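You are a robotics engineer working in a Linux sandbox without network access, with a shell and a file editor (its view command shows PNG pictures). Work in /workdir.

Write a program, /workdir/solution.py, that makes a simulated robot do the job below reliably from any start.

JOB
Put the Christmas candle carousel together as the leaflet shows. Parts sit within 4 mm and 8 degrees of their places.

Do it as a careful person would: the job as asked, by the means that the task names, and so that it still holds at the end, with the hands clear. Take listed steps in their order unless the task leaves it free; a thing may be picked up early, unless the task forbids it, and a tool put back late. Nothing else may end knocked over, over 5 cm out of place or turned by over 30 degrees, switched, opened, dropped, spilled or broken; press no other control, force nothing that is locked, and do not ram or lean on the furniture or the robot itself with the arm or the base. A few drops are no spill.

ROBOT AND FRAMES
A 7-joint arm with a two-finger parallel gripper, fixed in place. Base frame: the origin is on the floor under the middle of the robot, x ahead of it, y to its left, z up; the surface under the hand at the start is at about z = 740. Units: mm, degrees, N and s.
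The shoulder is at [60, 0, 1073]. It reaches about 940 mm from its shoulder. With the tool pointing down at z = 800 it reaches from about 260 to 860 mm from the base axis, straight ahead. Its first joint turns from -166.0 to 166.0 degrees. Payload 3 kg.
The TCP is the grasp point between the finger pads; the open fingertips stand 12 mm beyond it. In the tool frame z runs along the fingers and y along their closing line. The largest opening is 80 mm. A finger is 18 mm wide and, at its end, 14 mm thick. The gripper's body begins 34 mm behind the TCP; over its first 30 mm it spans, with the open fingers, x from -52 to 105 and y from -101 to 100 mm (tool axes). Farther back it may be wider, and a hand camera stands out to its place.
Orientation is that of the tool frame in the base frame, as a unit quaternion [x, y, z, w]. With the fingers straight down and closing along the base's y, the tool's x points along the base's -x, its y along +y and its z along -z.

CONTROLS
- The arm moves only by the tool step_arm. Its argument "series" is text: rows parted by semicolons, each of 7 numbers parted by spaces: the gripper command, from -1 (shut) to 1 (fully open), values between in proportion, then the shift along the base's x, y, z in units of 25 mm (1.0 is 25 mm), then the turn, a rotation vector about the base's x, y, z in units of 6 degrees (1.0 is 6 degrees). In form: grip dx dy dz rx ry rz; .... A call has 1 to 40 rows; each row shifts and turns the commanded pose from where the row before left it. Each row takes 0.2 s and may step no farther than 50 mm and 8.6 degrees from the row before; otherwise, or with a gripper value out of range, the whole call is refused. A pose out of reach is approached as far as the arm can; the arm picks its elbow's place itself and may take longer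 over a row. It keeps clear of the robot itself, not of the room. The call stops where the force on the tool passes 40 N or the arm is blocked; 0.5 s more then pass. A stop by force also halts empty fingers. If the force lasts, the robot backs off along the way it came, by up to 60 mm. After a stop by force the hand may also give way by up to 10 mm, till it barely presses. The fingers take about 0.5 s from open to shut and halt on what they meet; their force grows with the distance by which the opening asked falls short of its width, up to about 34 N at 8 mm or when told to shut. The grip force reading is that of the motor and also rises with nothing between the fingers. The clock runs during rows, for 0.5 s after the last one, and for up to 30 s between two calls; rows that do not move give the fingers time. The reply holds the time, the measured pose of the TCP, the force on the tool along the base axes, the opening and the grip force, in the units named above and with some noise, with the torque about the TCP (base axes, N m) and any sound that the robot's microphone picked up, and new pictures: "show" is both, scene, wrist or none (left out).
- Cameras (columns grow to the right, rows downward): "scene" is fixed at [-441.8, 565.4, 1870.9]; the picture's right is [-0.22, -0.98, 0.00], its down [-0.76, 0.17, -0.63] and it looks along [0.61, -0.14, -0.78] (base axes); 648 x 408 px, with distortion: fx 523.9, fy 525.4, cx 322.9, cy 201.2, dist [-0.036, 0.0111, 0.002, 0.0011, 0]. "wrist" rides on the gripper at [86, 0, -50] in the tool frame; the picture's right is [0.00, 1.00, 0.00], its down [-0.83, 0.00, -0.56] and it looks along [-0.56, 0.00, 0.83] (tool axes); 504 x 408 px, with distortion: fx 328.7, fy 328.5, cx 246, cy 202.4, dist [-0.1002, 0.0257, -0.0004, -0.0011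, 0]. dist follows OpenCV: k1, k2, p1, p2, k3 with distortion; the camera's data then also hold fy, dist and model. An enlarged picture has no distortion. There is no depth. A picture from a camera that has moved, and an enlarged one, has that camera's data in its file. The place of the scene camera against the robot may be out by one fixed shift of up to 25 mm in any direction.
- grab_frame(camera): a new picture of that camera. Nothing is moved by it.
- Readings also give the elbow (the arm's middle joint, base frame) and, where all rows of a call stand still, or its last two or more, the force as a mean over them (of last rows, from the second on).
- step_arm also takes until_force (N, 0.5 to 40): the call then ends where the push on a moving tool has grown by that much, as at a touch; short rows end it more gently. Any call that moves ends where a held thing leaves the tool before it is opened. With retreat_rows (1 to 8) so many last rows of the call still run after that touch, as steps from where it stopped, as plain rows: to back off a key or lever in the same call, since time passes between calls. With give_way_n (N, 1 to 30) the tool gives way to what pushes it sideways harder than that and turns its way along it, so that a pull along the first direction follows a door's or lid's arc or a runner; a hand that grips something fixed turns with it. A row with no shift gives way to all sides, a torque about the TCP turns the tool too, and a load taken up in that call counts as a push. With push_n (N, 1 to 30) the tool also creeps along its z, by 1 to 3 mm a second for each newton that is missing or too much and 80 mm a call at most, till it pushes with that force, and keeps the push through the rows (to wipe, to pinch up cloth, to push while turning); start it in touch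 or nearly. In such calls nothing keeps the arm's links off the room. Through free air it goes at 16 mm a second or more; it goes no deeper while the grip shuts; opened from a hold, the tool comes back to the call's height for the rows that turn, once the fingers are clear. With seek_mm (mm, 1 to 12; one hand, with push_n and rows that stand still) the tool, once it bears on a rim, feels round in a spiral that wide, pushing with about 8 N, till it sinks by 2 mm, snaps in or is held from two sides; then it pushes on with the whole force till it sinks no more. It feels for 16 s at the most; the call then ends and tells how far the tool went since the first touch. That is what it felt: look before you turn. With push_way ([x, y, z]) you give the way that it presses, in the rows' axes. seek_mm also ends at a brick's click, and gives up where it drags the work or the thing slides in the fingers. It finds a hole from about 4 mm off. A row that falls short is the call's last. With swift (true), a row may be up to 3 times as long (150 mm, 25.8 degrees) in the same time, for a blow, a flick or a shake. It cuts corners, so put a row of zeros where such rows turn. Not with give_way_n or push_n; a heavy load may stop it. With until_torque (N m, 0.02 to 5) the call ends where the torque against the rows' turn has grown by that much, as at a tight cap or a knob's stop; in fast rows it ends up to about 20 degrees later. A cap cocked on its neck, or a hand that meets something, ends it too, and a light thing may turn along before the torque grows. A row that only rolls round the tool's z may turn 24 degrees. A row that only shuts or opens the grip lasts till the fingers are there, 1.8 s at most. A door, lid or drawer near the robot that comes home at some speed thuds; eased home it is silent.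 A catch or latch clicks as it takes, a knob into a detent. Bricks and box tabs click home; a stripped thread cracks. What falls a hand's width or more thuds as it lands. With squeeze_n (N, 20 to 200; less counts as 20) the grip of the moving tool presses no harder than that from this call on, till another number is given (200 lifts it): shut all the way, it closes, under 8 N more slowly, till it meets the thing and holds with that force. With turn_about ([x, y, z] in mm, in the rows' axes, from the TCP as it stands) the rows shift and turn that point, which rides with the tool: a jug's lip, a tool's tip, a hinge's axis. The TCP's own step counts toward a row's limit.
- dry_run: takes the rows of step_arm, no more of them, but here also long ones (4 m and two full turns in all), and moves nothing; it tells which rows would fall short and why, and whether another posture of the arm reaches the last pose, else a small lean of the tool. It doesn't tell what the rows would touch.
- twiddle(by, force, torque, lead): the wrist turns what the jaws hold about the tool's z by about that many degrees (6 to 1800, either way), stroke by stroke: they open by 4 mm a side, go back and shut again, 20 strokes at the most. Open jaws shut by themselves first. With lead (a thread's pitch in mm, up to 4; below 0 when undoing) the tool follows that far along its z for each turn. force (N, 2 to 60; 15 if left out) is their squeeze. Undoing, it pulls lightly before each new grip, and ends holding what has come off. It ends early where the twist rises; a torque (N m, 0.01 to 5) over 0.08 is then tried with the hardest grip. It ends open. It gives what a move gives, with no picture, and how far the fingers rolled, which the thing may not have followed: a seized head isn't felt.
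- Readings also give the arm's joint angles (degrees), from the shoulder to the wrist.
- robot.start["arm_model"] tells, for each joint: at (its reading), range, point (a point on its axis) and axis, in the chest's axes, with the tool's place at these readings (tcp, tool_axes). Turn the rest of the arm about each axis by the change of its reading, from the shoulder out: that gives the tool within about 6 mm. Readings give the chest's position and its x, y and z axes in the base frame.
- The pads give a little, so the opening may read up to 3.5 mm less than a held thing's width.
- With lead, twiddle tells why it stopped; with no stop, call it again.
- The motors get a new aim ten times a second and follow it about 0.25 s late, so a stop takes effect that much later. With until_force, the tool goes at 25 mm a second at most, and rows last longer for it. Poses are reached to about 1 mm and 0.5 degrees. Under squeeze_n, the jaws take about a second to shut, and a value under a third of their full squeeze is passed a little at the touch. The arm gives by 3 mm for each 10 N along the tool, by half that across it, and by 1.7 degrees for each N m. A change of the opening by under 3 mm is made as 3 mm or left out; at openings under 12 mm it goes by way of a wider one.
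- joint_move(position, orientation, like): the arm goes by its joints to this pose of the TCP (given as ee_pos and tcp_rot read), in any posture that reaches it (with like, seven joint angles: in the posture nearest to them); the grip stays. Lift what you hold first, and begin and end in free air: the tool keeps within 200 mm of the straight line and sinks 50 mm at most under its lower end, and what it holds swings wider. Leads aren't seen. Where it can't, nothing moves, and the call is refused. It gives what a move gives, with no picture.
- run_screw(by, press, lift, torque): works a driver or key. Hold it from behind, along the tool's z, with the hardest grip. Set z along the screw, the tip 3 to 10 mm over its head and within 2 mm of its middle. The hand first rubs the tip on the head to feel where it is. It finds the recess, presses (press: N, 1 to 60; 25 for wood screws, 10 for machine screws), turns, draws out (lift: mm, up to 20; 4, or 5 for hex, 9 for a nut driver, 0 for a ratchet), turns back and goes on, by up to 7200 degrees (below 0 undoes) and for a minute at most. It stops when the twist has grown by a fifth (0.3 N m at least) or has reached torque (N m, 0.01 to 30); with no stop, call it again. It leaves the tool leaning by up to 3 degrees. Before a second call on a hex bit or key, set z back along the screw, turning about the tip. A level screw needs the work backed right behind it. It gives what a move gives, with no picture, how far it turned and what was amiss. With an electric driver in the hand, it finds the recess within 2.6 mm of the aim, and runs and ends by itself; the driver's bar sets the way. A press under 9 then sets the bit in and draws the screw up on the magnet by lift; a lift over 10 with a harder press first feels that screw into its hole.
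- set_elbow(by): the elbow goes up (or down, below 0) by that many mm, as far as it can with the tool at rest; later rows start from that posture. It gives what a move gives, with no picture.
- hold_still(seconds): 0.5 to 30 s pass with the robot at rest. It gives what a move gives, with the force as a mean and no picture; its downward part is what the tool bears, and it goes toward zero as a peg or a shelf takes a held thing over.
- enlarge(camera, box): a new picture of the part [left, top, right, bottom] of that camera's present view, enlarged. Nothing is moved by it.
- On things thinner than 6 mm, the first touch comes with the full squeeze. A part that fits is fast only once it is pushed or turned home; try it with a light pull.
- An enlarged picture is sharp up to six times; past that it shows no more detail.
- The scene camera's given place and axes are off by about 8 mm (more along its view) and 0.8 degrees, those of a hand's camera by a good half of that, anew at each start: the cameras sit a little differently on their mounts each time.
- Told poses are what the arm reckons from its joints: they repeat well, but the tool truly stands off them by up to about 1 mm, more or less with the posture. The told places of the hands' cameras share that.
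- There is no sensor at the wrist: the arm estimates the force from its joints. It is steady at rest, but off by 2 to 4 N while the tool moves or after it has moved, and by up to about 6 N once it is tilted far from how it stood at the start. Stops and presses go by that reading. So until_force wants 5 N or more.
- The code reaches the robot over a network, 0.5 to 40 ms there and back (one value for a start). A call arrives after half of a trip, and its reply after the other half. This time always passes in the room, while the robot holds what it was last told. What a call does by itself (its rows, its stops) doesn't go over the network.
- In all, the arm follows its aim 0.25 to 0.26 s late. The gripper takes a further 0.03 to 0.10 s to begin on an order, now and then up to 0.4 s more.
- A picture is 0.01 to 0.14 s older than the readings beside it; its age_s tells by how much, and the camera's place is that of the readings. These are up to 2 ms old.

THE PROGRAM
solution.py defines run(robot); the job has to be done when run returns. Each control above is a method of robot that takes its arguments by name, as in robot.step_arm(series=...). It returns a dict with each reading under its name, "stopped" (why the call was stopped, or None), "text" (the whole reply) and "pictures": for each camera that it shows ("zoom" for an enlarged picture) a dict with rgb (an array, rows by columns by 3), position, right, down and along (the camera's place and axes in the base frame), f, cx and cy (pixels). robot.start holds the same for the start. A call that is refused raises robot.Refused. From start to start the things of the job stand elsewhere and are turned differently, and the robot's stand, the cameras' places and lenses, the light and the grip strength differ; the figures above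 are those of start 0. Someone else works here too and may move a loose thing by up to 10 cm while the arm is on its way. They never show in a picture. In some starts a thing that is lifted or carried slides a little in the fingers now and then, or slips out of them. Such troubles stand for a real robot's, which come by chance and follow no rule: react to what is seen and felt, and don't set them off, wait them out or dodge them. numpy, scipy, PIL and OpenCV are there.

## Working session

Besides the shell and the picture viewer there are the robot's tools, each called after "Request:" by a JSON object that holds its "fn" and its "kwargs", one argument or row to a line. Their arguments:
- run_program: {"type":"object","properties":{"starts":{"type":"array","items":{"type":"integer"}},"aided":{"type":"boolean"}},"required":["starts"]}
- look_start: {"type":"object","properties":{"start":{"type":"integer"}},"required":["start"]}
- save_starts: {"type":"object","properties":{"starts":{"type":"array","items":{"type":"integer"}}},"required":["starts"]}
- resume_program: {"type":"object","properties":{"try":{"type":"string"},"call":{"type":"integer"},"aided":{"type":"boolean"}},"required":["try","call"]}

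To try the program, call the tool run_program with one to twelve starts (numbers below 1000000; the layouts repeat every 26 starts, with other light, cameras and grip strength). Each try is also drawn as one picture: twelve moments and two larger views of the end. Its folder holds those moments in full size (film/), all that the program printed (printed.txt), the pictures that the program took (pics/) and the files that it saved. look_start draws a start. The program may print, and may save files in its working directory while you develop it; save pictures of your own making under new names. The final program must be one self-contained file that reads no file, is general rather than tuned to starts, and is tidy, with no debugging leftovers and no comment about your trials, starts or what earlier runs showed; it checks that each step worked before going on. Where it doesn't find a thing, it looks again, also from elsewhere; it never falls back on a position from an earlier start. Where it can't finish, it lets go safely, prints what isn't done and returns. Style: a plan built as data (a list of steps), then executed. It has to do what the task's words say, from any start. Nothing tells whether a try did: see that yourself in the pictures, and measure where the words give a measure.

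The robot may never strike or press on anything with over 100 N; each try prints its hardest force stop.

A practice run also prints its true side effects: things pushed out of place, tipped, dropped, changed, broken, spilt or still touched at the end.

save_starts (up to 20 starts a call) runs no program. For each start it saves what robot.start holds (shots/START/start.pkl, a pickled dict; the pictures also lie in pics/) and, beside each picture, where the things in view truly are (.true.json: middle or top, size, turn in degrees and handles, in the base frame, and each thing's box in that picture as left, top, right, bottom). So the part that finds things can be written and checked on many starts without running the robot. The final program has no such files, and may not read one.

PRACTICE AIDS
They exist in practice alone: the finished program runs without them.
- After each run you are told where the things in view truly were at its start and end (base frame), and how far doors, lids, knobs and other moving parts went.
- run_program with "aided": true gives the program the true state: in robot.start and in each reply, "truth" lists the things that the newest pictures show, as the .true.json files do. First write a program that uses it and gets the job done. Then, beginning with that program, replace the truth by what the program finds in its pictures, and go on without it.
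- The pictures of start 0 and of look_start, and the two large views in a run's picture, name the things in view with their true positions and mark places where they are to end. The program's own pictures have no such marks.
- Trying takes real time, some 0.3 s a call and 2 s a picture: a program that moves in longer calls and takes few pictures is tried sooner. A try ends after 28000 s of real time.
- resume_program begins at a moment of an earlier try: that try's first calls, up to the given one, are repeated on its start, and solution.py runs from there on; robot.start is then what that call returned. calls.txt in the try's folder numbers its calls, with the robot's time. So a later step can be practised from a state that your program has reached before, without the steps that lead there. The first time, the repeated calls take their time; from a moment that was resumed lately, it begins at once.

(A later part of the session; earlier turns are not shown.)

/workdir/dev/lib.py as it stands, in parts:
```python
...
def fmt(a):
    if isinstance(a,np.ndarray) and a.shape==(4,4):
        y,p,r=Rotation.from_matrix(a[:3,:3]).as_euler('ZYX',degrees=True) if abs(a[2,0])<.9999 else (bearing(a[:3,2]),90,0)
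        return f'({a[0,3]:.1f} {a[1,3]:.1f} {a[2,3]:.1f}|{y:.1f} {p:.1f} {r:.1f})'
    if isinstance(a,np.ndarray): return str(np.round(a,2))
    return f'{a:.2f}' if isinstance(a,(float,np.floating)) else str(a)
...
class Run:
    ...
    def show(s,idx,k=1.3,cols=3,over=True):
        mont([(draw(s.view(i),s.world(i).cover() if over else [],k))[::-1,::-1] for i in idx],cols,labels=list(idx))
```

```bash
cd /workdir/dev; cat p6_job.py; cat hook.py build.py lib.py mont.py
```

```text
# ---------------------------------------------------------------- the job

def around(radius, height, *angles):
    return [turn(Z, angle) @ shift(radius, 0, height) for angle in angles]


# `seats` are in the holder's frame. A part goes in by `depth`; it is let go `short` of that and drops home.
Step = namedtuple('Step', 'part holder seats depth short', defaults=(.5,))
PLAN = [
    Step('turntable', 'base', [shift(z=24)], 33),
    Step('snowman', 'turntable', around(34, 8, 300), 10),
    *[Step('tree', 'turntable', around(34, 8, 60, 180), 10)] * 2,
    *[Step('candle', 'base', around(78, 23.5, 90, 270), 15)] * 2,
    *[Step('post', 'base', around(74, 21, 0, 180), 15)] * 2,
    Step('bridge', 'base', [shift(z=111)], 60),
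    Step('hub', 'base', [shift(z=144.5)], 27),
    *[Step('vane', 'hub', around(21, 18, *range(0, 360, 60)), 14, 8)] * 6]

# Views of the table: degrees off its middle, distance from the shoulder, slant and distance of the camera.
SURVEY = [(side, 480, 8, 440) for side in (45, 15, -15, -45)] + [(side, 760, 24, 460) for side in (-36, -12, 12, 36)]
SECOND_SURVEY = [(side, radius, 35, 420) for radius, sides in ((560, range(-54, 55, 27)), (800, range(45, -46, -18)))
                 for side in sides]
# Views of the base: heading, slant and distance of the camera.
ROUND_BASE = [(0, 34, 330), (-100, 34, 330), (-100, 10, 260), (0, 10, 260), (150, 10, 260), (150, 34, 330)]
ROUND_POINT = [(0, 10, 380), (110, 28, 380), (-110, 28, 380)]
NUDGES = [shift(x, y) for x, y in ((0, 0), (0, 0), (1.5, 0), (-1.5, 0), (0, 1.5), (0, -1.5))]


class Lost(Trouble):
    """A thing is not where it was thought to be."""

    def __init__(self, thing):
        super().__init__(f'the {thing.kind.name} is not where it was')
        self.thing = thing


class Job:
    """Carries out the steps, looking before and after each move."""

    def __init__(self, robot):
        self.arm, self.world = Arm(robot), World()
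        self.planner = Planner(self.arm, self.world, PLAN)
        self.load = self.grip = None
        wrist = View(robot.start['pictures']['wrist'], self.arm.pose, self.arm.opening)
        self.camera = inverse(wrist.tool) @ wrist.pose
        self.heading = self.table_heading(View(robot.start['pictures']['scene'], self.arm.pose, self.arm.opening))

    def table_heading(self, scene):
        scene.sort_colours(table_tint([scene]))
        _, labels, sizes, _ = cv2.connectedComponentsWithStats(np.uint8(scene.colours['table']))
        top = scene.ground()[labels == 1 + sizes[1:, cv2.CC_STAT_AREA].argmax()]
        return bearing(cv2.minAreaRect(np.float32(top))[0] - self.arm.shoulder[:2])

    # ---- moving

    def check_load(self):
        if self.load and self.arm.opening < self.grip.width / 2:
            thing, self.load = self.load, None
            thing.attach(None)
            raise Lost(thing)

    def line(self, tool, speed=150., **options):
        free = self.arm.line(tool, speed, **options)
        self.check_load()
        return free

    def raised(self, tool, joints, lift):
        """A reachable pose that much higher, drawn toward the shoulder if need be, with its joint angles."""
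        inward = unit((self.arm.shoulder - tool[:3, 3]) * (1, 1, 0))
        poses = [shift(*lift * (Z + share * inward)) @ tool for share in (0, .2, .4, .7)]
        joints, reached = self.arm.solve(poses, joints)
        return (poses[reached.argmax()], joints[reached.argmax()]) if reached.any() else (None, None)

    def travel(self, tool):
        """Goes to a pose on the lowest way that clears everything."""
        arm, room = self.arm, self.planner.room(self.load)
        load = apply(self.load.local, self.load.shape.cloud[::3]) if self.load else np.zeros((1, 3))
        ends = [(arm.aim, arm.joints), (tool, arm.solve([tool])[0][0])]
        lowest = [min(heights(pose, hand(arm.opening)).min(), apply(pose, load)[:, 2].min() - TABLE) for pose, _ in ends]
        for level in range(70, 400, 40):
            (first, start), (last, end) = (self.raised(*end, max(0, level - low)) for end, low in zip(ends, lowest))
            if first is not None and last is not None and room.passable(
                    np.linspace(start, end, int(np.abs(end - start).max() / 3) + 2), arm.opening, load):
                break
        else:
            raise Trouble('there is no clear way')
        arrived = distance(first, arm.aim) < 1 or self.line(first)
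        for joints in np.linspace(start, end, int(np.abs(end - start)[:6].max() / 50) + 2)[1:]:
            arrived = arrived and arm.swing(arm.forward(joints[None])[0][0], joints)
            self.check_load()
        if not arrived or distance(tool, arm.aim) > 1 and not self.line(tool):
            raise Trouble('the arm was stopped on its way')

    # ---- looking

    def look(self):
        view = View(self.arm.picture(), self.arm.pose, self.arm.opening)
        view.pose = view.pose @ self.world.mount
        self.check_load()
        return view if self.world.tint is None else self.world.take_in(view)

    def look_at(self, target, heading, slant, reach):
        """Pictures of a point, from as near the given side as the arm can get: one, or none."""
        heading += bearing(target - self.arm.shoulder)
        tools = [shift(*target) @ turn(Z, heading + aside) @ turn(Y, -slant - more)
                 @ frame((0, 0, reach), np.c_[Y, X, -Z]) @ inverse(self.camera)
                 for more in (0, 12, 24) for aside in (0, 25, -25, 60, -60)]
        joints, reached = self.arm.solve(tools)
        room = self.planner.room(self.load)
        for tool, angles in zip(np.array(tools)[reached], joints[reached]):
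            if room.passable(angles[None], self.arm.opening, np.zeros((1, 3))):
                self.travel(tool)
                return [self.look()]
        return []

    def sweep(self, places):
        centre = on_table(*self.arm.shoulder[:2], self.heading)
        return [view for side, radius, slant, reach in places
                for view in self.look_at(apply(centre @ turn(Z, side), (radius, 0, 0)), 0, slant, reach)]

    def survey(self):
        """Finds the table and the base, calibrates the camera on the base, and then finds the rest."""
        world = self.world
        self.line(shift(z=max(0, TABLE + 350 - self.arm.aim[2, 3])) @ self.arm.aim)
        for _ in range(3):
            views, world.things = self.sweep(SURVEY), []
            world.map_table(views)
            for name in ('base', 'leaflet', 'turntable'):
                world.find(KINDS[name], views)
            close = [view for base in world.all('base') for way in ROUND_BASE for view in self.look_at(base.middle, *way)]
            if close and world.calibrate(close):
                break
        else:
            raise Trouble('the base is not to be seen')
        views += close
        for view in views:
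            view.pose = view.pose @ world.mount
        world.things = world.all('base')
        world.map_table(views)
        if not world.find_all(views, fallen=False):
            world.find_all(views + self.sweep(SECOND_SURVEY))

    def search(self, thing):
        """Looks for a thing round its last place, and then all over the table, until nothing is missing."""
        world, views, point = self.world, [], np.r_[thing.middle[:2], TABLE + 10]
        if thing.shape is BASE or thing.holder:
            base, = world.all('base')
            return world.follow([view for way in ROUND_POINT[1:] for view in self.look_at(base.middle, *way)])
        world.things.remove(thing)
        self.arm.grip(80)
        for way in ROUND_POINT:
            views += self.look_at(point, *way)
            if len(views) > 1 and world.update(views):
                return
        for places in (SURVEY, SECOND_SURVEY):
            views += self.sweep(places)
            if world.update(views):
                return

    def sight(self, thing, view, spread, starts=(EYE,), pivot=None):
        """Fits a thing near its known pose; tells whether the picture bears that out."""
        cover, fits = self.world.cover(thing), []
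        pivot = shift(*thing.middle) if pivot is None else pivot
        for start in starts:
            pose = pivot @ start @ inverse(pivot) @ thing.pose
            fits.append(refine(thing.shape, pose, [view], spread, cover, pivot @ start, reaches=(12, 8, 5, 3, 2)))
            if fits[0].support > .57:
                break
        fit = max(fits, key=lambda fit: fit.support)
        note('  sight', thing.kind.name, fit.pose, fit.support, fit.count, len(fits), 'moved', fit.moved[:6])
        if fit.support > .4:
            thing.pose = fit.pose
        return fit.support > .4

    def sight_loose(self, thing, view):
        starts = [shift(x, y) for x, y in ((0, 0), (5, 0), (-5, 0), (0, 5), (0, -5))]
        flat = thing.shape is VANE and lean(thing.pose) < 40
        spread = [4, 4, 1, 2, 2, 5] if flat else [4, 4, .3, .3, .3, 5 * (thing.kind.fold != ROUND or lean(thing.pose) > 40)]
        seen = self.sight(thing, view, spread, starts)
        if not seen or self.world.fill(thing.shape, thing.pose, {view: self.world.evidence(thing.kind, view, thing)}) < -.1:
            raise Lost(thing)
        if thing.shape in (TURNTABLE, HUB):
            thing.pose = self.world.settle(thing.kind, thing.pose, [view], thing, spin=True).pose

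    def sight_load(self, view):
        down = self.arm.pose[:3, :3].T @ -Z
        starts = [shift(*slide * down) @ turn(Y, angle) for slide in (0, 5, 10, 16) for angle in (0, 12, -12, 24, -24)]
        starts += [turn(X, roll) @ turn(Y, angle) for roll in (14, -14, 28, -28) for angle in (0, 10, -10)]
        return self.sight(self.load, view, [1.5, .5, 3, 2, 4, 3], starts, self.arm.pose)

    def sight_holder(self, holder, view):
        spread = [3, 3, .3, 0, 0, 2] if holder.shape is BASE else [1.5, 1.5, .5, .7, .7, 5]
        if not self.sight(holder, view, spread, [turn(Z, angle) for angle in (0, 8, -8, 16, -16)]):
            raise Lost(holder)

    # ---- handling

    def take(self, move):
        """Picks a part up; declines if it is found too far from where the move was planned for."""
        arm, thing, grip = self.arm, move.thing, move.grip
        planned = thing.pose
        arm.grip(grip.opening)
        self.travel(above(planned @ move.spin @ grip.pose, HOVER))
        self.sight_loose(thing, self.look())
        thing.pose = like(thing.kind, thing.pose, planned @ move.spin)
        if distance(planned, thing.pose) > 6 or angle_between(planned @ move.spin, thing.pose) > 10:
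            return False
        tool = thing.pose @ grip.pose
        if self.line(above(tool, 40)) and self.line(tool, 25, until_force=10):
            arm.grip(0, squeeze_n=grip.squeeze)
            note('  gripped', arm.opening, arm.pose)
            if max(grip.width - 4, 1) < arm.opening < grip.width + 5:
                self.load, self.grip = thing, grip
                thing.attach(arm)
                self.line(above(tool, 25), 50)
                self.line(above(tool, HOVER))
                return self.sight_load(self.look()) or True
            arm.grip(grip.opening)
        self.planner.failed.append(tool)
        self.line(above(tool, HOVER))
        raise Lost(thing)

    def choose(self, goals):
        """The easiest goal for the part as it really lies in the hand, or None."""
        grip = self.grip._replace(pose=inverse(self.load.local))
        costs = self.planner.goal_costs(self.planner.room(self.load), goals, grip)
        return goals[costs.argmin()] if (costs < np.inf).any() else None

    def let_go(self, pose, holder=None):
        thing, self.load = self.load, None
        self.arm.grip(self.grip.width + 7)
        thing.holder = holder
        thing.pose = pose
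        self.line(above(self.arm.aim, 25), 50)
        self.line(above(self.arm.aim, HOVER - 25))

    def set_down(self, goal):
        def tool(height):
            return shift(z=height) @ goal.pose @ inverse(self.load.local)

        self.travel(tool(45))
        self.sight_load(self.look())
        self.line(tool(12))
        self.line(tool(0), 15, until_force=7)
        self.let_go(goal.lands)

    def insert(self, step, goal):
        thing, holder = self.load, goal.holder
        release, seat = inverse(holder.pose) @ goal.pose, inverse(holder.pose) @ goal.lands

        def tool(height):
            return shift(z=height - step.short) @ holder.pose @ release @ inverse(thing.local)

        def align():
            view = self.look()
            self.sight_load(view)
            self.sight_holder(holder, view)

        self.travel(tool(step.depth + 35))
        align()
        for nudge in NUDGES:
            self.line(tool(step.depth + 10), 60)
            align()
            self.line(nudge @ tool(step.depth + 3), 60)
            self.line(nudge @ tool(step.short), 15, until_force=7)
            left = self.arm.pose[2, 3] - tool(step.short)[2, 3]
            note('  inserted', left, self.arm.now['stopped'], np.array(self.arm.now['ft_force']), self.arm.pose)
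            if left < 2:
                break
        else:
            self.line(tool(step.depth + 35), 60)
            raise Trouble(f'the {step.part} does not go in')
        self.let_go(holder.pose @ seat, holder)
        if not self.seated(thing, step, self.look()):
            raise Trouble('not seated')
        return True

    def seated(self, thing, step, view):
        """Whether the picture shows a part in its seat."""
        starts = [shift(z=height) for height in (0, 4, 8)]
        seen = self.sight(thing, view, [1.5, 1.5, 3, 2, 2, 5 * (thing.kind.fold != ROUND)], starts, shift(*thing.pose[:3, 3]))
        off = min(distance(seat, thing.local) for seat in step.seats)
        note('  seated', seen, off, lean(thing.local))
        return seen and off < 3.5 and lean(thing.local) < 7.5

    def unload(self):
        """Puts the part in the hand down where it can be taken again."""
        goal = self.choose(self.planner.free_spots(self.load))
        if not goal and self.load.shape is VANE:
            goal = self.choose(self.planner.ledges(self.load, [], EYE))
        if goal:
            return self.set_down(goal)
        self.set_down(self.planner.any_spot(self.load))

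    def attempt(self, action, *arguments):
        """Runs an action; where a thing is not in its place, finds it and reports failure."""
        try:
            return action(*arguments)
        except Lost as lost:
            note('LOST', lost)
            self.search(lost.thing)
            return False

    def put_aside(self, thing):
        for move in self.planner.moves_aside(thing):
            note('aside', thing.kind.name, thing.pose, move.cost, move.grip.width)
            if self.take(move):
                goal = self.choose(move.goals)
                self.set_down(goal) if goal else self.unload()

    def clear(self):
        """Puts aside the parts that the carousel would box in."""
        for _ in range(8):
            things = [thing for thing in self.planner.boxed_in() if self.planner.moves_aside(thing)]
            if not things:
                break
            self.attempt(self.put_aside, things[0])

    def advance(self, step):
        """Makes one move toward the step's end; tells whether a part was fitted."""
        goals = self.planner.seats(step)
        if not self.load:
            move = self.planner.next_move(step)
            note('move', step.part, move.grip.width, move.cost, move.thing.pose, 'tool', move.thing.pose @ move.spin @ move.grip.pose)
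            if not self.take(move):
                return False
            goals = move.goals
        goal = self.choose(goals)
        if goal and goal.holder:
            return self.insert(step, goal)
        self.set_down(goal) if goal else self.unload()
        return False

    def do(self, step):
        for _ in range(12):
            try:
                if self.attempt(self.advance, step):
                    return
            except Trouble as trouble:
                note('TROUBLE', trouble)
                raise
        raise Trouble(f'the {step.part} could not be fitted')


def run(robot):
    job, left = Job(robot), list(PLAN)
    try:
        job.survey()
        job.clear()
        while left:
            job.do(left[0])
            left.pop(0)
    except Trouble as trouble:
        print(f'Not done: {", ".join(step.part for step in left)} ({trouble})')
# ---- development hooks
import pickle, time, traceback
np.set_printoptions(precision=2, suppress=True, linewidth=200)
LOG = []; SHOTS = []; CTX = {}
def fmt(a):
    if isinstance(a,np.ndarray) and a.shape==(4,4):
        y,p,r=Rotation.from_matrix(a[:3,:3]).as_euler('ZYX',degrees=True) if abs(a[2,0])<.9999 else (bearing(a[:3,2]),90,0)
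        return f'({a[0,3]:.1f} {a[1,3]:.1f} {a[2,3]:.1f}|{y:.1f} {p:.1f} {r:.1f})'
    if isinstance(a,np.ndarray): return str(np.round(a,1))
    return f'{a:.2f}' if isinstance(a,(float,np.floating)) else str(a)
def note(*a): LOG.append(f"{CTX.get('calls',0):4d} "+' '.join(map(fmt,a)))
class Spy:
    def __init__(s,r): s.r=r; s.start=r.start; s.Refused=r.Refused
    def __getattr__(s,k):
        f=getattr(s.r,k)
        def g(**kw):
            CTX['calls']=CTX.get('calls',0)+1
            try: out=f(**kw)
            except s.Refused as e: note('REFUSED',k,str(e)[:200]); raise
            if out.get('stopped') and not kw.get('until_force'): note('STOP',k,out['stopped'])
            elif out.get('stopped'): note('  stop',k,out['stopped'][:40],np.array(out['ft_force']))
            for line in out.get('text','').split('\n'):
                if 'sound' in line.lower() or 'heard' in line.lower(): note('SOUND',line[:150])
            if k=='grab_frame': CTX['truth']=out.get('truth'); CTX['pic']=out['pictures'][kw['camera']]
            return out
        return g
_look=Job.look
def look(self):
    try: return _look(self)
    finally:
        p=dict(CTX['pic']); p['rgb']=cv2.imencode('.png',p['rgb'])[1]
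        th=self.world.things
        SHOTS.append(dict(call=CTX['calls'],pic=p,pose=self.arm.pose,opening=self.arm.opening,joints=self.arm.joints,mount=self.world.mount,tint=self.world.tint,truth=CTX['truth'],
            things=[(t.kind.name,t.pose,'hand' if t.holder is self.arm else th.index(t.holder) if t.holder in th else None) for t in th]))
        note(f'  look #{len(SHOTS)-1}')
Job.look=look
_init=Job.__init__
def init(self,robot): _init(self,robot); CTX['job']=self
Job.__init__=init
_run=run
def run(robot):
    t=time.process_time(); t0=time.time()
    try: _run(Spy(robot))
    except Exception: print(traceback.format_exc()[-900:])
    note('END cpu',time.process_time()-t,'wall',time.time()-t0)
    open('log.txt','w').write('\n'.join(LOG)+'\n')
    pickle.dump(dict(shots=SHOTS,top=CTX['job'].world.top,start={k:v for k,v in robot.start.items() if k!='pictures'}),open('shots.pkl','wb'))
    print(LOG[-1],'| flags:',[l[:60] for l in LOG if l.split()[1] in ('LOST','STOP','REFUSED','TROUBLE','SOUND')][:6])
import sys,re
src=''.join(open(f'/workdir/dev/{f}.py').read() for f in ('p0_head','p1_shapes','p2_see','p3_arm','p4_world','p5_plan','p6_job'))
if len(sys.argv)>1: src=re.sub(r'(?m)^ *note\(.*\n','',src)
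else: src+='\n\n'+open('/workdir/dev/hook.py').read()
open('/workdir/solution.py','w').write(src); compile(src,'solution.py','exec'); print(len(src.split('\n')),'lines')
import pickle, time, sys, os
from mont import mont
_D=os.path.dirname(os.path.abspath(__file__))
for _f in ('p0_head','p1_shapes','p2_see','p3_arm','p4_world','p5_plan','p6_job'):
    if os.path.exists(f'{_D}/{_f}.py'): exec(compile(open(f'{_D}/{_f}.py').read(),f'{_D}/{_f}.py','exec'))
np.set_printoptions(precision=2,suppress=True,linewidth=200)
def draw(view,items,k=2,cover=True):
    im=cv2.resize(view.rgb,None,fx=k,fy=k,interpolation=cv2.INTER_CUBIC)
    for i,(s,p) in enumerate(items):
        P,_=view.outline(s,p,[c for j,c in enumerate(items) if j!=i] if cover else [])
        for u in view.project(apply(p,P)): cv2.circle(im,tuple(np.round((u+.5)*k-.5).astype(int)),1 if k>1.5 else 0,[(0,255,0),(255,0,255),(0,255,255),(255,255,0)][i%4],-1)
    return im
def load(s):
    d=pickle.load(open(f'/workdir/runs/014_start{s}/shots.pkl','rb')); T=[]
    for t in d['truth']:
        if not any(u['centre']==t['centre'] for u in T): T.append(t)
    return d,T,[View(x['pic'],x['pose'],x['opening']) for x in d['S']]
SH={'carousel base':(BASE,28.3),'carousel turntable':(TURNTABLE,73.5),'wooden tree':(TREE,29),'wooden snowman':(SNOWMAN,24.5),'carousel post':(POST,52),'carousel candle':(CANDLE,35),'carousel bridge':(BRIDGE,6),'fan hub':(HUB,22.3),'fan vane':(VANE,0)}
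def truth_pose(t):
    sh,h=SH[t['name']]
    if sh is not VANE: return sh,shift(*t['centre'])@turn(Z,t['yaw'])@shift(z=-h)
    a=t['tilt']; R=turn(Y,-9.2)@turn(X,-90) if a>85 else turn(Y,-6.6)@turn(X,-79.7) if a>60 else turn(X,-28) if a>15 else turn(Y,a)
    return sh,shift(*t['centre'])@turn(Z,t['yaw'])@R@shift(-37.5,0,-2.5)
NOTES=[]
def fmt(a):
    if isinstance(a,np.ndarray) and a.shape==(4,4):
        y,p,r=Rotation.from_matrix(a[:3,:3]).as_euler('ZYX',degrees=True) if abs(a[2,0])<.9999 else (bearing(a[:3,2]),90,0)
        return f'({a[0,3]:.1f} {a[1,3]:.1f} {a[2,3]:.1f}|{y:.1f} {p:.1f} {r:.1f})'
    if isinstance(a,np.ndarray): return str(np.round(a,2))
    return f'{a:.2f}' if isinstance(a,(float,np.floating)) else str(a)
def note(*a): NOTES.append(' '.join(map(fmt,a)))
def check(W,T):
    out=[]
    for t in T:
        sh,P=truth_pose(t); c=[x for x in W.things if x.shape is sh]
        if not c: out.append(f"MISS {t['name']}"); continue
        x=min(c,key=lambda x:np.linalg.norm(x.middle-apply(P,sh.middle))); e=np.linalg.norm(x.middle-apply(P,sh.middle))
        a=min(angle_between(P,x.pose@turn(Z,k*360/x.kind.fold)) for k in range(x.kind.fold)) if x.kind.fold!=ROUND else abs(lean(P)-lean(x.pose))
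        if e>2.2 or a>3: out.append(f"{x.kind.name}@{t['centre'][:2]} t{t['tilt']} e{e:.1f} a{a:.0f}")
    return out
def topview(W,hl=(),k=.6,tools=()):
    im=np.full((int(1100*k),int(1600*k),3),40,np.uint8); px=lambda p:np.c_[(950-p[:,1])*k,(1050-p[:,0])*k].astype(int)
    for t in W.things:
        for u in px(t.cloud): cv2.circle(im,tuple(u),0,(255,80,80) if t in hl else (200,200,160) if t.holder is None else (120,200,255),-1)
    for T,o in tools:
        for b in hand(o): cv2.polylines(im,[cv2.convexHull(px(apply(T,list(product(*b)))))],True,(0,255,0))
    cv2.circle(im,tuple(px(np.array([[60,0]]))[0]),int(796*k),(90,90,90)); cv2.circle(im,tuple(px(np.array([[60,0]]))[0]),5,(255,255,0))
    return im
class Run:
    def __init__(s,name):
        import glob
        s.dir=glob.glob(f'/workdir/runs/{name}')[0]; d=pickle.load(open(s.dir+'/shots.pkl','rb')); s.shots=d['shots']; s.top=d['top']; s.start=d['start']
    def world(s,i):
        x=s.shots[i]; W=World(); W.top,W.tint,W.mount=s.top,x['tint'],x['mount']; W.things=[Thing(KINDS[n],p) for n,p,h in x['things']]
        for t,(n,p,h) in zip(W.things,x['things']):
            if isinstance(h,int): t.attach(W.things[h])
        return W
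    def view(s,i,mount=None):
        x=s.shots[i]; p=dict(x['pic']); p['rgb']=cv2.imdecode(p['rgb'],1); v=View(p,x['pose'],x['opening']); v.pose=v.pose@(x['mount'] if mount is None else mount)
        return s.world(i).take_in(v) if x['tint'] is not None else v
    def job(s,i):
        class R: pass
        r=R(); r.start=dict(s.start); x=s.shots[i]; j=Job.__new__(Job); j.arm=Arm(r); j.world=s.world(i); j.planner=Planner(j.arm,j.world,PLAN); j.load=j.grip=None
        j.arm.now=dict(r.start,ee_pos=x['pose'][:3,3],tcp_rot=Rotation.from_matrix(x['pose'][:3,:3]).as_quat(),opening=x['opening']); j.arm.now['joint angles']=x['joints']; j.arm.aim=x['pose']
        for t,(n,p,h) in zip(j.world.things,x['things']):
            if h=='hand': t.attach(j.arm); j.load=t
        return j
    def show(s,idx,k=1.3,cols=3,over=True):
        mont([(draw(s.view(i),s.world(i).cover() if over else [],k))[::-1,::-1] for i in idx],cols,labels=list(idx))
import numpy as np, pickle, cv2, sys
def mont(ims,cols,path='/workdir/pics/a.png',scale=1.0,labels=None):
    h=max(i.shape[0] for i in ims); w=max(i.shape[1] for i in ims)
    rows=(len(ims)+cols-1)//cols
    out=np.zeros((rows*h,cols*w,3),np.uint8)
    for k,i in enumerate(ims):
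        i=np.ascontiguousarray(i).copy()
        if labels: cv2.putText(i,str(labels[k]),(4,18),0,0.6,(255,255,0),2,cv2.LINE_AA)
        out[k//cols*h:k//cols*h+i.shape[0],k%cols*w:k%cols*w+i.shape[1]]=i
    if scale!=1: out=cv2.resize(out,None,fx=scale,fy=scale,interpolation=cv2.INTER_AREA if scale<1 else cv2.INTER_CUBIC)
    cv2.imwrite(path,out[...,::-1])
```

View /workdir/start0/pics/000_scene.png

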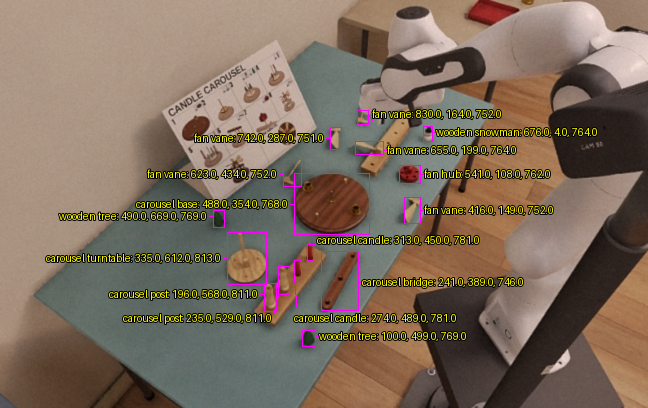

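```bash
cd /workdir/runs; ls; ls 016_start22; tail -n 75 016_start22/log.txt | sed 's/ moved.*//' | cut -c1-130
```

```text
003_start0
004_start1
005_start1
006_start1
007_start1
008_start0
009_start1
010_start1
011_start1
012_start1
013_start1
014_start0
014_start10
014_start12
014_start17
014_start22
014_start24
014_start3
014_start5
015_start22
015_start3
016_start12
016_start22
016_start3
calls.txt
film
film.png
log.txt
pics
printed.txt
shots.pkl
solution.py
 494   sight vane (391.8 498.1 900.7|-160.5 0.6 -0.9) 0.61 206 1
 494   seated True 1.66 0.96
 494 move vane 32 7.83 (824.0 376.7 745.5|-139.9 -9.4 -90.0) tool (825.5 375.3 756.1|-139.8 24.0 -180.0)
 499   look #95
 499   sight vane (823.4 377.1 745.3|-139.2 -9.5 -90.0) 0.73 236 1
 502   gripped 31.50 (825.0 376.1 755.8|-139.3 24.1 -179.8)
 506   look #96
 506   sight vane (822.9 377.1 815.7|-138.4 -9.0 -90.2) 0.68 170 1
 510   look #97
 510   sight vane (730.5 210.6 810.1|-125.0 -11.0 -89.0) 0.65 177 1
 515 move vane 9.40 1.43 (733.0 209.4 754.6|-132.0 0.7 -28.0) tool (739.8 200.2 775.7|-132.0 0.7 152.0)
 520   look #98
 520   sight vane (730.8 209.5 754.7|-129.7 0.5 -29.4) 0.69 199 1
 523   gripped 9.40 (738.5 200.3 775.3|-129.9 0.6 150.8)
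 527   look #99
 527   sight vane (756.4 187.9 815.5|-129.5 -0.4 -29.6) 0.66 234 1
 532   look #100
 532   sight vane (397.2 518.4 951.5|137.8 -0.8 0.4) 0.63 234 1
 532   sight hub (412.5 504.2 883.5|138.3 -1.0 -0.1) 0.75 52 1
 535   look #101
 535   sight vane (396.9 518.2 926.0|138.4 -1.0 -0.2) 0.64 234 1
 535   sight hub (413.0 504.2 883.4|137.7 -0.8 -0.5) 0.70 114 1
 537   inserted -0.03 None [0.9 0.4 1. ] (396.1 518.6 932.6|138.2 -0.1 -179.9)
 542   look #102
 542   sight vane (396.6 519.2 901.2|139.0 -0.4 -0.4) 0.60 196 1
 542   seated True 1.60 0.46
 542 move vane 32 8.41 (841.9 304.0 745.7|-19.6 -9.4 -90.0) tool (844.7 305.1 756.1|-19.6 -24.0 -180.0)
 547   look #103
 547   sight vane (842.4 304.4 745.4|-18.9 -9.5 -90.1) 0.84 319 1
 550   gripped 31.50 (845.0 305.4 756.3|-19.0 -24.1 179.9)
 554   look #104
 554   sight vane (842.5 304.5 814.7|-18.8 -9.0 -90.0) 0.77 286 1
 559   look #105
 559   sight vane (712.4 229.2 810.7|-125.2 -10.7 -89.2) 0.62 292 1
 564 move vane 9.40 1.91 (715.3 227.1 754.6|-132.0 0.7 -28.0) tool (722.2 217.9 775.8|-132.0 0.7 152.0)
 568   look #106
 568   sight vane (713.3 227.3 755.0|-128.5 0.7 -29.0) 0.67 207 1
 571   gripped 9.40 (720.6 217.7 775.9|-128.7 0.8 151.2)
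 575   look #107
 575   sight vane (739.6 206.4 816.1|-128.5 -0.3 -30.2) 0.61 230 1
 581   look #108
 581   sight vane (428.5 490.4 950.3|-42.5 0.6 0.7) 0.67 229 1
 581   sight hub (412.7 505.2 883.4|155.3 -0.8 -0.5) 0.56 33 5
 584   look #109
 584   sight vane (432.1 496.3 925.6|-25.0 1.4 0.9) 0.68 229 1
 584   sight hub (411.9 505.0 883.3|154.7 -0.8 -0.2) 0.62 60 1
 586   stop step_arm stopped in row 4: the force on the tool  [ 1.2 -0.8  3.2]
 586   inserted 6.75 stopped in row 4: the force on the tool changed by as much as was asked; the commanded pose now lies on the r
 589   look #110
 589   sight vane (431.0 495.9 924.6|-25.1 0.9 0.3) 0.68 242 1
 589   sight hub (411.8 505.0 883.4|157.7 -0.6 -0.2) 0.65 65 1
 591   stop step_arm stopped in row 4: the force on the tool  [ 0.7 -1.4  2.1]
 591   inserted 6.72 stopped in row 4: the force on the tool changed by as much as was asked; the commanded pose now lies on the r
 594   look #111
 594   sight vane (431.8 497.0 924.8|-22.5 0.6 0.1) 0.71 233 1
 594   sight hub (412.1 505.1 883.5|159.5 -0.4 -0.2) 0.60 65 1
 596   stop step_arm stopped in row 4: the force on the tool  [ 0.7 -1.1  3.3]
 596   inserted 6.50 stopped in row 4: the force on the tool changed by as much as was asked; the commanded pose now lies on the r
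 599   look #112
 599   sight vane (431.7 497.6 925.0|-20.6 0.2 -0.3) 0.69 242 1
 599   sight hub (411.8 504.8 883.7|160.9 -0.2 -0.2) 0.66 55 1
 601   stop step_arm stopped in row 4: the force on the tool  [ 1.2 -1.2  1.5]
 601   inserted 6.56 stopped in row 4: the force on the tool changed by as much as was asked; the commanded pose now lies on the r
 604   look #113
 604   sight vane (431.5 498.4 925.0|-19.1 0.1 0.4) 0.68 245 1
 604   sight hub (412.1 504.9 883.8|160.2 -0.1 -0.6) 0.64 69 1
 606   stop step_arm stopped in row 4: the force on the tool  [ 0.6 -1.   3. ]
 606   inserted 6.01 stopped in row 4: the force on the tool changed by as much as was asked; the commanded pose now lies on the r
 609   look #114
 609   sight vane (431.2 497.4 925.5|-19.7 0.2 0.3) 0.69 244 1
 609   sight hub (412.0 504.7 883.8|159.8 0.1 -0.5) 0.64 57 1
 611   stop step_arm stopped in row 4: the force on the tool  [-0.5 -1.1  2.1]
 611   inserted 5.77 stopped in row 4: the force on the tool changed by as much as was asked; the commanded pose now lies on the r
 612 TROUBLE the vane does not go in
 612 END cpu 68.13 wall 954.08
```

```bash
cd /workdir/dev; python3 -c "
from lib import *
r=Run('016_start22')
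r.show([100,101,102,108,109,110],k=1.25,cols=3,over=False)
for i in (100,102,108,110,114):
    print(i,[(t['name'],t['centre'],t['yaw'],t['tilt']) for t in r.shots[i]['truth'] if 'hub' in t['name'] or 'base' in t['name'] or 'turnt' in t['name']])
    print([ (n,fmt(p)) for n,p,h in r.shots[i]['things'] if n in('base','hub','turntable')])
"
```

```text
100 [('carousel base', [413.0, 504.0, 768.0], -40.0, 0), ('carousel turntable', [413.0, 504.0, 837.0], 18.0, 0), ('fan hub', [412.0, 504.0, 908.0], 19.0, 2)]
[('base', '(411.7 504.6 739.9|137.5 0.0 0.0)'), ('turntable', '(412.8 504.2 763.4|135.3 -0.1 -0.0)'), ('hub', '(412.8 505.1 883.5|138.2 -1.0 -0.1)')]
102 [('carousel base', [413.0, 504.0, 768.0], -40.0, 0), ('carousel turntable', [413.0, 504.0, 837.0], 18.0, 0), ('fan hub', [413.0, 504.0, 908.0], 19.0, 2)]
[('base', '(411.7 504.6 739.9|137.5 0.0 0.0)'), ('turntable', '(412.8 504.2 763.4|135.3 -0.1 -0.0)'), ('hub', '(413.0 504.2 883.4|137.7 -0.8 -0.5)')]
108 [('carousel base', [413.0, 504.0, 768.0], -40.0, 0), ('carousel turntable', [413.0, 504.0, 837.0], 18.0, 0), ('fan hub', [413.0, 504.0, 908.0], 19.0, 2)]
[('base', '(411.7 504.6 739.9|137.5 0.0 0.0)'), ('turntable', '(412.8 504.2 763.4|135.3 -0.1 -0.0)'), ('hub', '(413.0 504.2 883.4|137.7 -0.8 -0.5)')]
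110 [('carousel base', [413.0, 504.0, 768.0], -40.0, 0), ('carousel turntable', [413.0, 504.0, 837.0], 18.0, 0), ('fan hub', [413.0, 504.0, 908.0], 20.0, 1)]
[('base', '(411.7 504.6 739.9|137.5 0.0 0.0)'), ('turntable', '(412.8 504.2 763.4|135.3 -0.1 -0.0)'), ('hub', '(411.9 505.0 883.3|154.7 -0.8 -0.2)')]
114 [('carousel base', [413.0, 504.0, 768.0], -40.0, 0), ('carousel turntable', [413.0, 504.0, 837.0], 18.0, 0), ('fan hub', [413.0, 504.0, 908.0], 26.0, 1)]
[('base', '(411.7 504.6 739.9|137.5 0.0 0.0)'), ('turntable', '(412.8 504.2 763.4|135.3 -0.1 -0.0)'), ('hub', '(412.1 504.9 883.8|160.2 -0.1 -0.6)')]
```

View /workdir/pics/a.png

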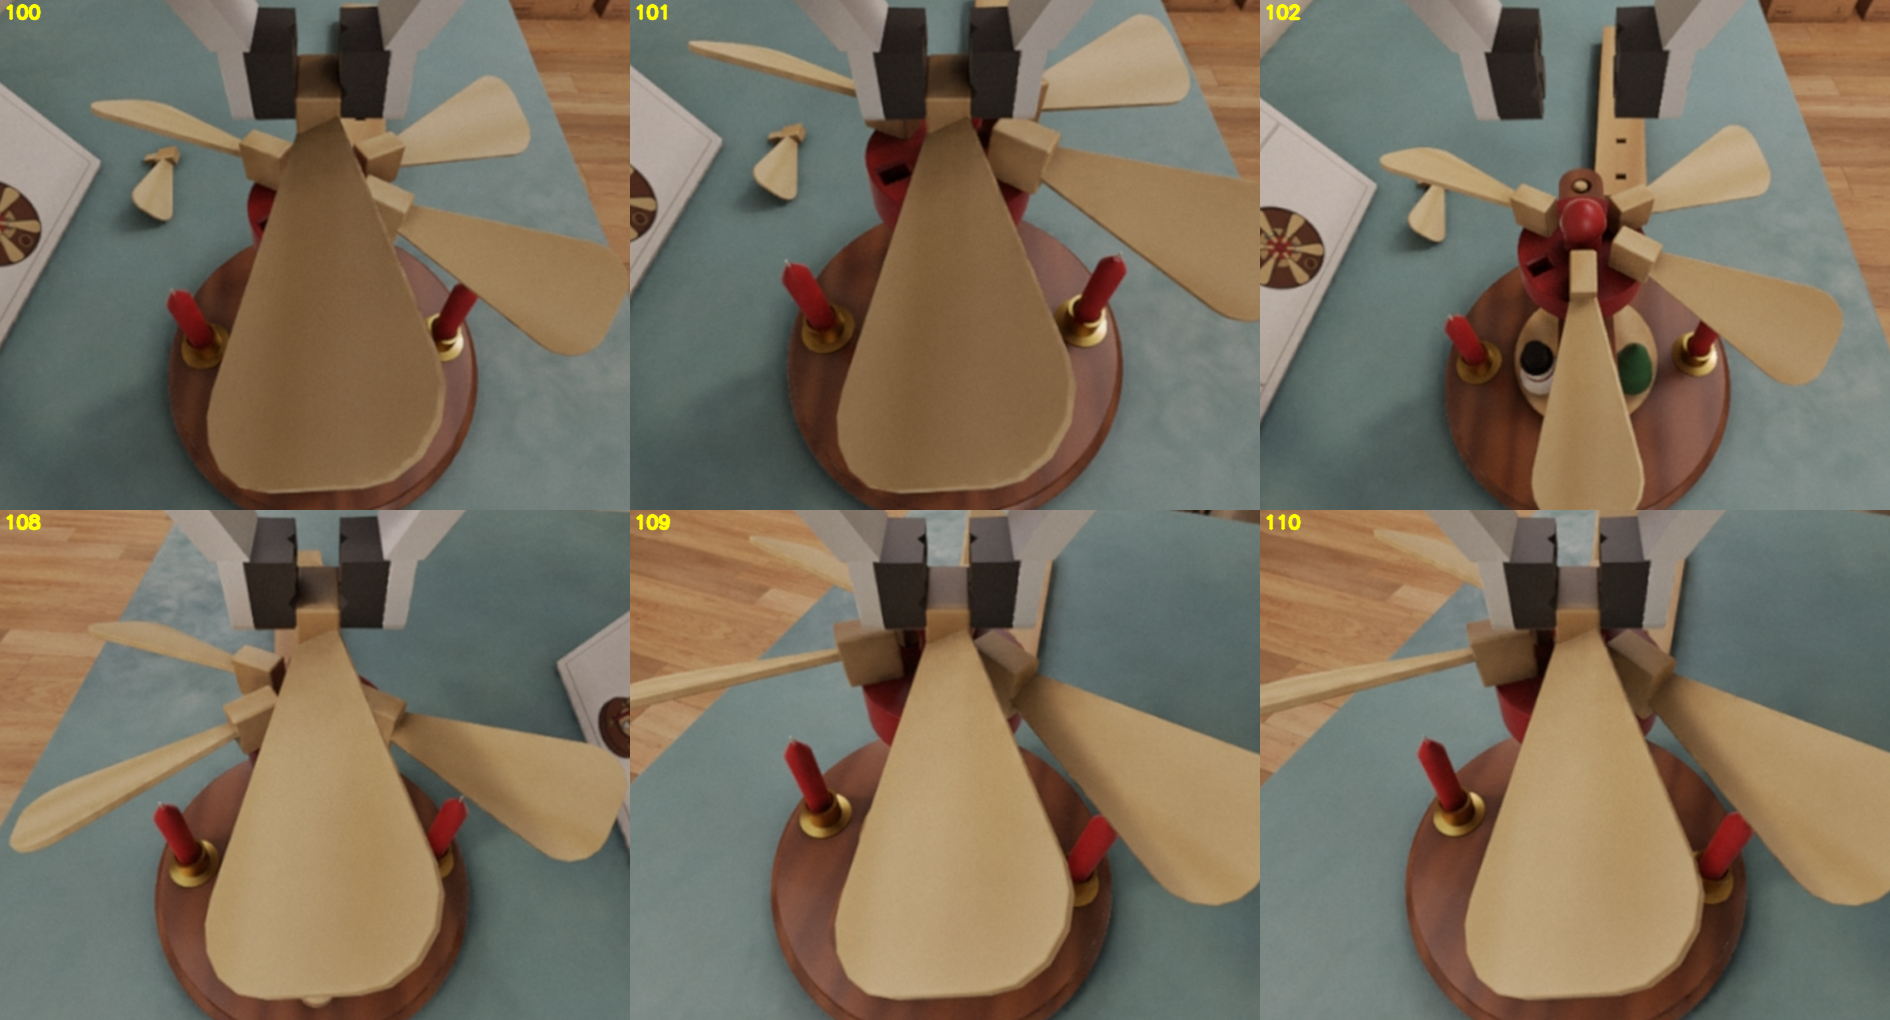

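```bash
cd /workdir/runs; grep -v 'find\|found' 016_start12/log.txt | sed 's/ moved.*//' | cut -c1-150 | sed -n 14,200p; cat 016_start12/printed.txt | cut -c1-400 | head; grep 'sight base' 016_start22/log.txt | sed 's/ moved.*//'
```

```text
  45   look #13
  45 calibrate [2.  4.6 3.3 0.2 0.2 0.4] 0.73
  45 aside vane (708.0 473.1 745.6|-124.4 -9.5 -90.0) 9.45 2.40
  50   look #14
  50   sight vane (707.3 474.5 745.6|-124.3 -9.4 -90.1) 0.80 338 1
  52   stop step_arm stopped in row 4: the force on the tool  [ 0.9 -0.7 -1.2]
  53 LOST the vane is not where it was
  58   look #15
  61   look #16
  61 aside vane (707.4 473.2 745.8|-124.5 -9.4 -89.8) 9.65 2.40
  65   look #17
  65   sight vane (707.5 474.0 745.8|-124.2 -9.4 -89.8) 0.81 263 1
  67   stop step_arm stopped in row 6: the force on the tool  [ 0.6 -2.   0.2]
  68 LOST the vane is not where it was
  73   look #18
  76   look #19
  76 aside vane (707.4 473.1 745.7|-124.5 -9.4 -89.8) 9.67 32
  80   look #20
  80   sight vane (706.8 474.6 745.6|-124.2 -9.4 -89.9) 0.78 256 1
  83   gripped 31.40 (708.8 473.2 755.7|-124.3 12.0 179.9)
  87   look #21
  87   sight vane (707.1 475.0 815.8|-123.9 -9.1 -90.1) 0.67 296 1
  93   look #22
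  93   sight vane (108.6 692.7 791.7|-90.2 -9.6 -90.1) 0.67 307 1
  98 move turntable 8 0.10 (486.4 600.1 740.5|0.4 -0.2 0.1) tool (485.9 599.7 865.5|-149.6 0.3 180.0)
 102   look #23
 102   sight turntable (484.8 601.5 740.4|-0.2 -0.0 0.1) 0.77 671 1
 105   gripped 7.90 (484.9 600.9 865.9|-150.1 -0.0 -179.9)
 109   look #24
 109   sight turntable (485.1 601.2 810.0|0.3 -0.0 -0.1) 0.81 842 1
 112   look #25
 112   sight turntable (533.2 356.2 832.3|13.8 0.2 0.1) 0.77 845 1
 112   sight base (533.3 353.0 740.4|142.3 0.0 0.0) 0.10 380 5
 112 LOST the base is not where it was
 115   look #26
 118   look #27
 121   look #28
 121   sight turntable (535.5 447.0 831.7|14.5 -0.3 -0.3) 0.73 846 1
 121   sight base (534.2 447.8 740.1|132.6 0.3 0.1) 0.71 390 1
 124   look #29
 124   sight turntable (534.7 447.9 807.5|13.1 -0.2 -0.2) 0.73 831 1
 124   sight base (534.0 447.8 740.2|132.6 0.3 0.1) 0.73 520 1
 126   inserted -0.19 None [ 0.3  0.1 -1.6] (533.6 448.7 890.1|-140.5 -0.1 -179.7)
 131   look #30
 131   sight turntable (534.2 447.6 764.5|132.8 -0.0 -0.1) 0.78 666 1
 131   seated True 0.54 0.43
 131 move snowman 21 1.52 (473.4 212.0 740.0|0.0 -0.0 -0.1) tool (473.4 212.1 778.0|-150.0 -12.0 -179.9)
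 136   look #31
 136   sight snowman (474.1 212.7 740.0|-0.0 0.1 -0.2) 0.68 193 1
 139   gripped 19.60 (474.2 212.7 778.1|-149.9 -12.1 180.0)
 143   look #32
 143   sight snowman (474.0 212.7 808.9|29.9 1.6 0.1) 0.60 219 1
 149   look #33
 149   sight snowman (544.2 479.6 818.0|42.4 0.3 0.0) 0.58 224 1
 149   sight turntable (534.3 447.7 764.2|132.9 0.0 -0.0) 0.78 627 1
 152   look #34
 152   sight snowman (544.3 480.2 792.7|42.6 -0.1 0.1) 0.58 224 1
 152   sight turntable (534.3 448.1 763.8|132.9 -0.0 -0.0) 0.80 555 1
 154   inserted -0.04 None [-0.5 -0.7  3.2] (543.5 479.4 811.2|-136.9 -10.2 -179.6)
 159   look #35
 159   sight snowman (544.0 479.7 772.4|72.9 0.6 0.7) 0.68 193 1
 159   seated True 1.08 0.91
 159 move tree 24 3.73 (572.7 694.9 739.9|0.0 0.0 0.0) tool (572.7 694.9 770.9|45.0 -24.0 -180.0)
 165   look #36
 165   sight tree (573.0 697.2 739.9|-0.0 0.0 0.0) 0.66 117 1
 168   gripped 21.70 (573.3 696.8 771.9|44.9 -24.0 -179.9)
 172   look #37
 172   sight tree (573.3 696.9 808.7|-135.1 -0.2 -0.3) 0.80 90 1
 174 TROUBLE the arm was stopped on its way
 174 END cpu 119.37 wall 441.41
Not done: tree, tree, candle, candle, post, post, bridge, hub, vane, vane, vane, vane, vane, vane (the arm was stopped on its way)
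 174 END cpu 119.37 wall 441.41 | flags: ['  53 LOST the vane is not where it was', '  68 LOST the vane is not where it was', ' 112 LOST the base is not where it was', ' 174 REFUSED joint_move it found no way there; nothing moved', ' 174 TROUBLE the arm was stopped on its way']
  61   sight base (411.7 504.6 740.1|140.0 0.0 0.0) 0.70 261 1
  64   sight base (412.0 504.6 740.2|140.0 0.0 0.0) 0.73 362 1
 188   sight base (412.1 504.3 740.0|140.0 0.0 0.0) 0.69 865 1
 191   sight base (411.9 504.2 740.0|140.0 0.0 0.0) 0.70 901 1
 216   sight base (411.8 504.6 739.9|140.0 0.0 0.0) 0.78 551 1
 219   sight base (411.9 504.5 740.0|140.0 0.0 0.0) 0.81 481 1
 224   sight base (412.0 504.6 740.0|140.0 0.0 0.0) 0.80 479 1
 229   sight base (411.9 504.6 740.0|140.0 0.0 0.0) 0.80 480 1
 234   sight base (412.0 504.5 739.9|140.0 0.0 0.0) 0.79 477 1
 239   sight base (412.0 504.7 739.8|139.9 0.0 0.0) 0.80 467 1
 260   sight base (411.8 504.2 739.9|139.9 0.0 0.0) 0.72 359 1
 263   sight base (411.5 504.0 739.9|139.9 0.0 0.0) 0.71 331 1
 286   sight base (412.2 505.0 740.0|139.9 0.0 0.0) 0.78 390 1
 289   sight base (412.1 504.9 740.0|139.9 0.0 0.0) 0.80 372 1
 313   sight base (411.9 504.0 740.0|140.0 0.0 0.0) 0.66 382 1
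 316   sight base (411.9 504.1 740.1|140.0 0.0 0.0) 0.67 484 1
 340   sight base (411.8 504.7 740.1|140.0 0.0 0.0) 0.72 319 1
 343   sight base (411.7 504.6 739.9|137.5 0.0 0.0) 0.61 240 1
```

```bash
cd /workdir/runs; sed -n '50,56p;66,70p' 016_start12/calls.txt | cut -c1-260; sed -n '/^ 216/,/^ 246/p' 016_start22/log.txt | sed 's/ moved.*//' | cut -c1-190; cd ../dev;  python3 -c "
from lib import *
r=Run('016_start12')
r.show([14,17,20],k=1.25,cols=3,over=False)
for i in (14,17): print(fmt(r.shots[i]['pose']), r.shots[i]['joints'])
"; grep -c . /workdir/runs/016_start12/calls.txt
```

```text
50 89.2 s grab_frame
51 89.9 s step_arm
52 91.3 s step_arm
53 92.2 s step_arm
54 93.3 s step_arm
55 94.1 s step_arm
56 95.8 s joint_move
66 136.3 s step_arm
67 138.0 s step_arm
68 139.1 s step_arm
69 140.2 s step_arm
70 140.9 s step_arm
 216   look #44
 216   sight candle (462.4 564.6 813.6|80.1 -0.7 -0.1) 0.84 91 1
 216   sight base (411.8 504.6 739.9|140.0 0.0 0.0) 0.78 551 1
 219   look #45
 219   sight candle (461.7 564.1 788.7|80.1 0.1 0.2) 0.83 91 1
 219   sight base (411.9 504.5 740.0|140.0 0.0 0.0) 0.81 481 1
 221   stop step_arm stopped in row 5: the force on the tool  [0.7 0.3 2.9]
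 221   inserted 11.64 stopped in row 5: the force on the tool changed by as much as was asked; the commanded pose now lies on the row's line, as far along as the tool got [0.7 0.3 2.9] (461.
 224   look #46
 224   sight candle (461.8 564.3 788.1|80.1 0.0 0.2) 0.84 92 1
 224   sight base (412.0 504.6 740.0|140.0 0.0 0.0) 0.80 479 1
 226   stop step_arm stopped in row 5: the force on the tool  [ 0.2 -1.2  2.8]
 226   inserted 11.45 stopped in row 5: the force on the tool changed by as much as was asked; the commanded pose now lies on the row's line, as far along as the tool got [ 0.2 -1.2  2.8] (4
 229   look #47
 229   sight candle (462.0 564.3 788.1|80.0 0.2 0.3) 0.82 92 1
 229   sight base (411.9 504.6 740.0|140.0 0.0 0.0) 0.80 480 1
 231   stop step_arm stopped in row 5: the force on the tool  [ 0.1 -1.   2.6]
 231   inserted 11.60 stopped in row 5: the force on the tool changed by as much as was asked; the commanded pose now lies on the row's line, as far along as the tool got [ 0.1 -1.   2.6] (4
 234   look #48
 234   sight candle (461.7 563.9 788.1|79.9 0.9 0.2) 0.80 96 1
 234   sight base (412.0 504.5 739.9|140.0 0.0 0.0) 0.79 477 1
 236   stop step_arm stopped in row 5: the force on the tool  [-0.6  0.6  3.4]
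 236   inserted 11.33 stopped in row 5: the force on the tool changed by as much as was asked; the commanded pose now lies on the row's line, as far along as the tool got [-0.6  0.6  3.4] (4
 239   look #49
 239   sight candle (461.8 564.5 788.2|79.8 -0.5 0.1) 0.83 88 1
 239   sight base (412.0 504.7 739.8|139.9 0.0 0.0) 0.80 467 1
 241   inserted 0.14 None [0.4 1.2 1. ] (462.3 565.8 815.9|-99.8 -0.2 -179.6)
 246   look #50
(658.2 450.9 825.6|-119.5 0.1 -152.4) [ 42.1  50.4  -1.5  81.8 -36.8  44.3   6.7]
(644.8 434.7 831.9|-125.3 -10.5 -151.5) [ 43.7  52.3  -1.2  75.5 -33.7  60.8   4.7]
173
```

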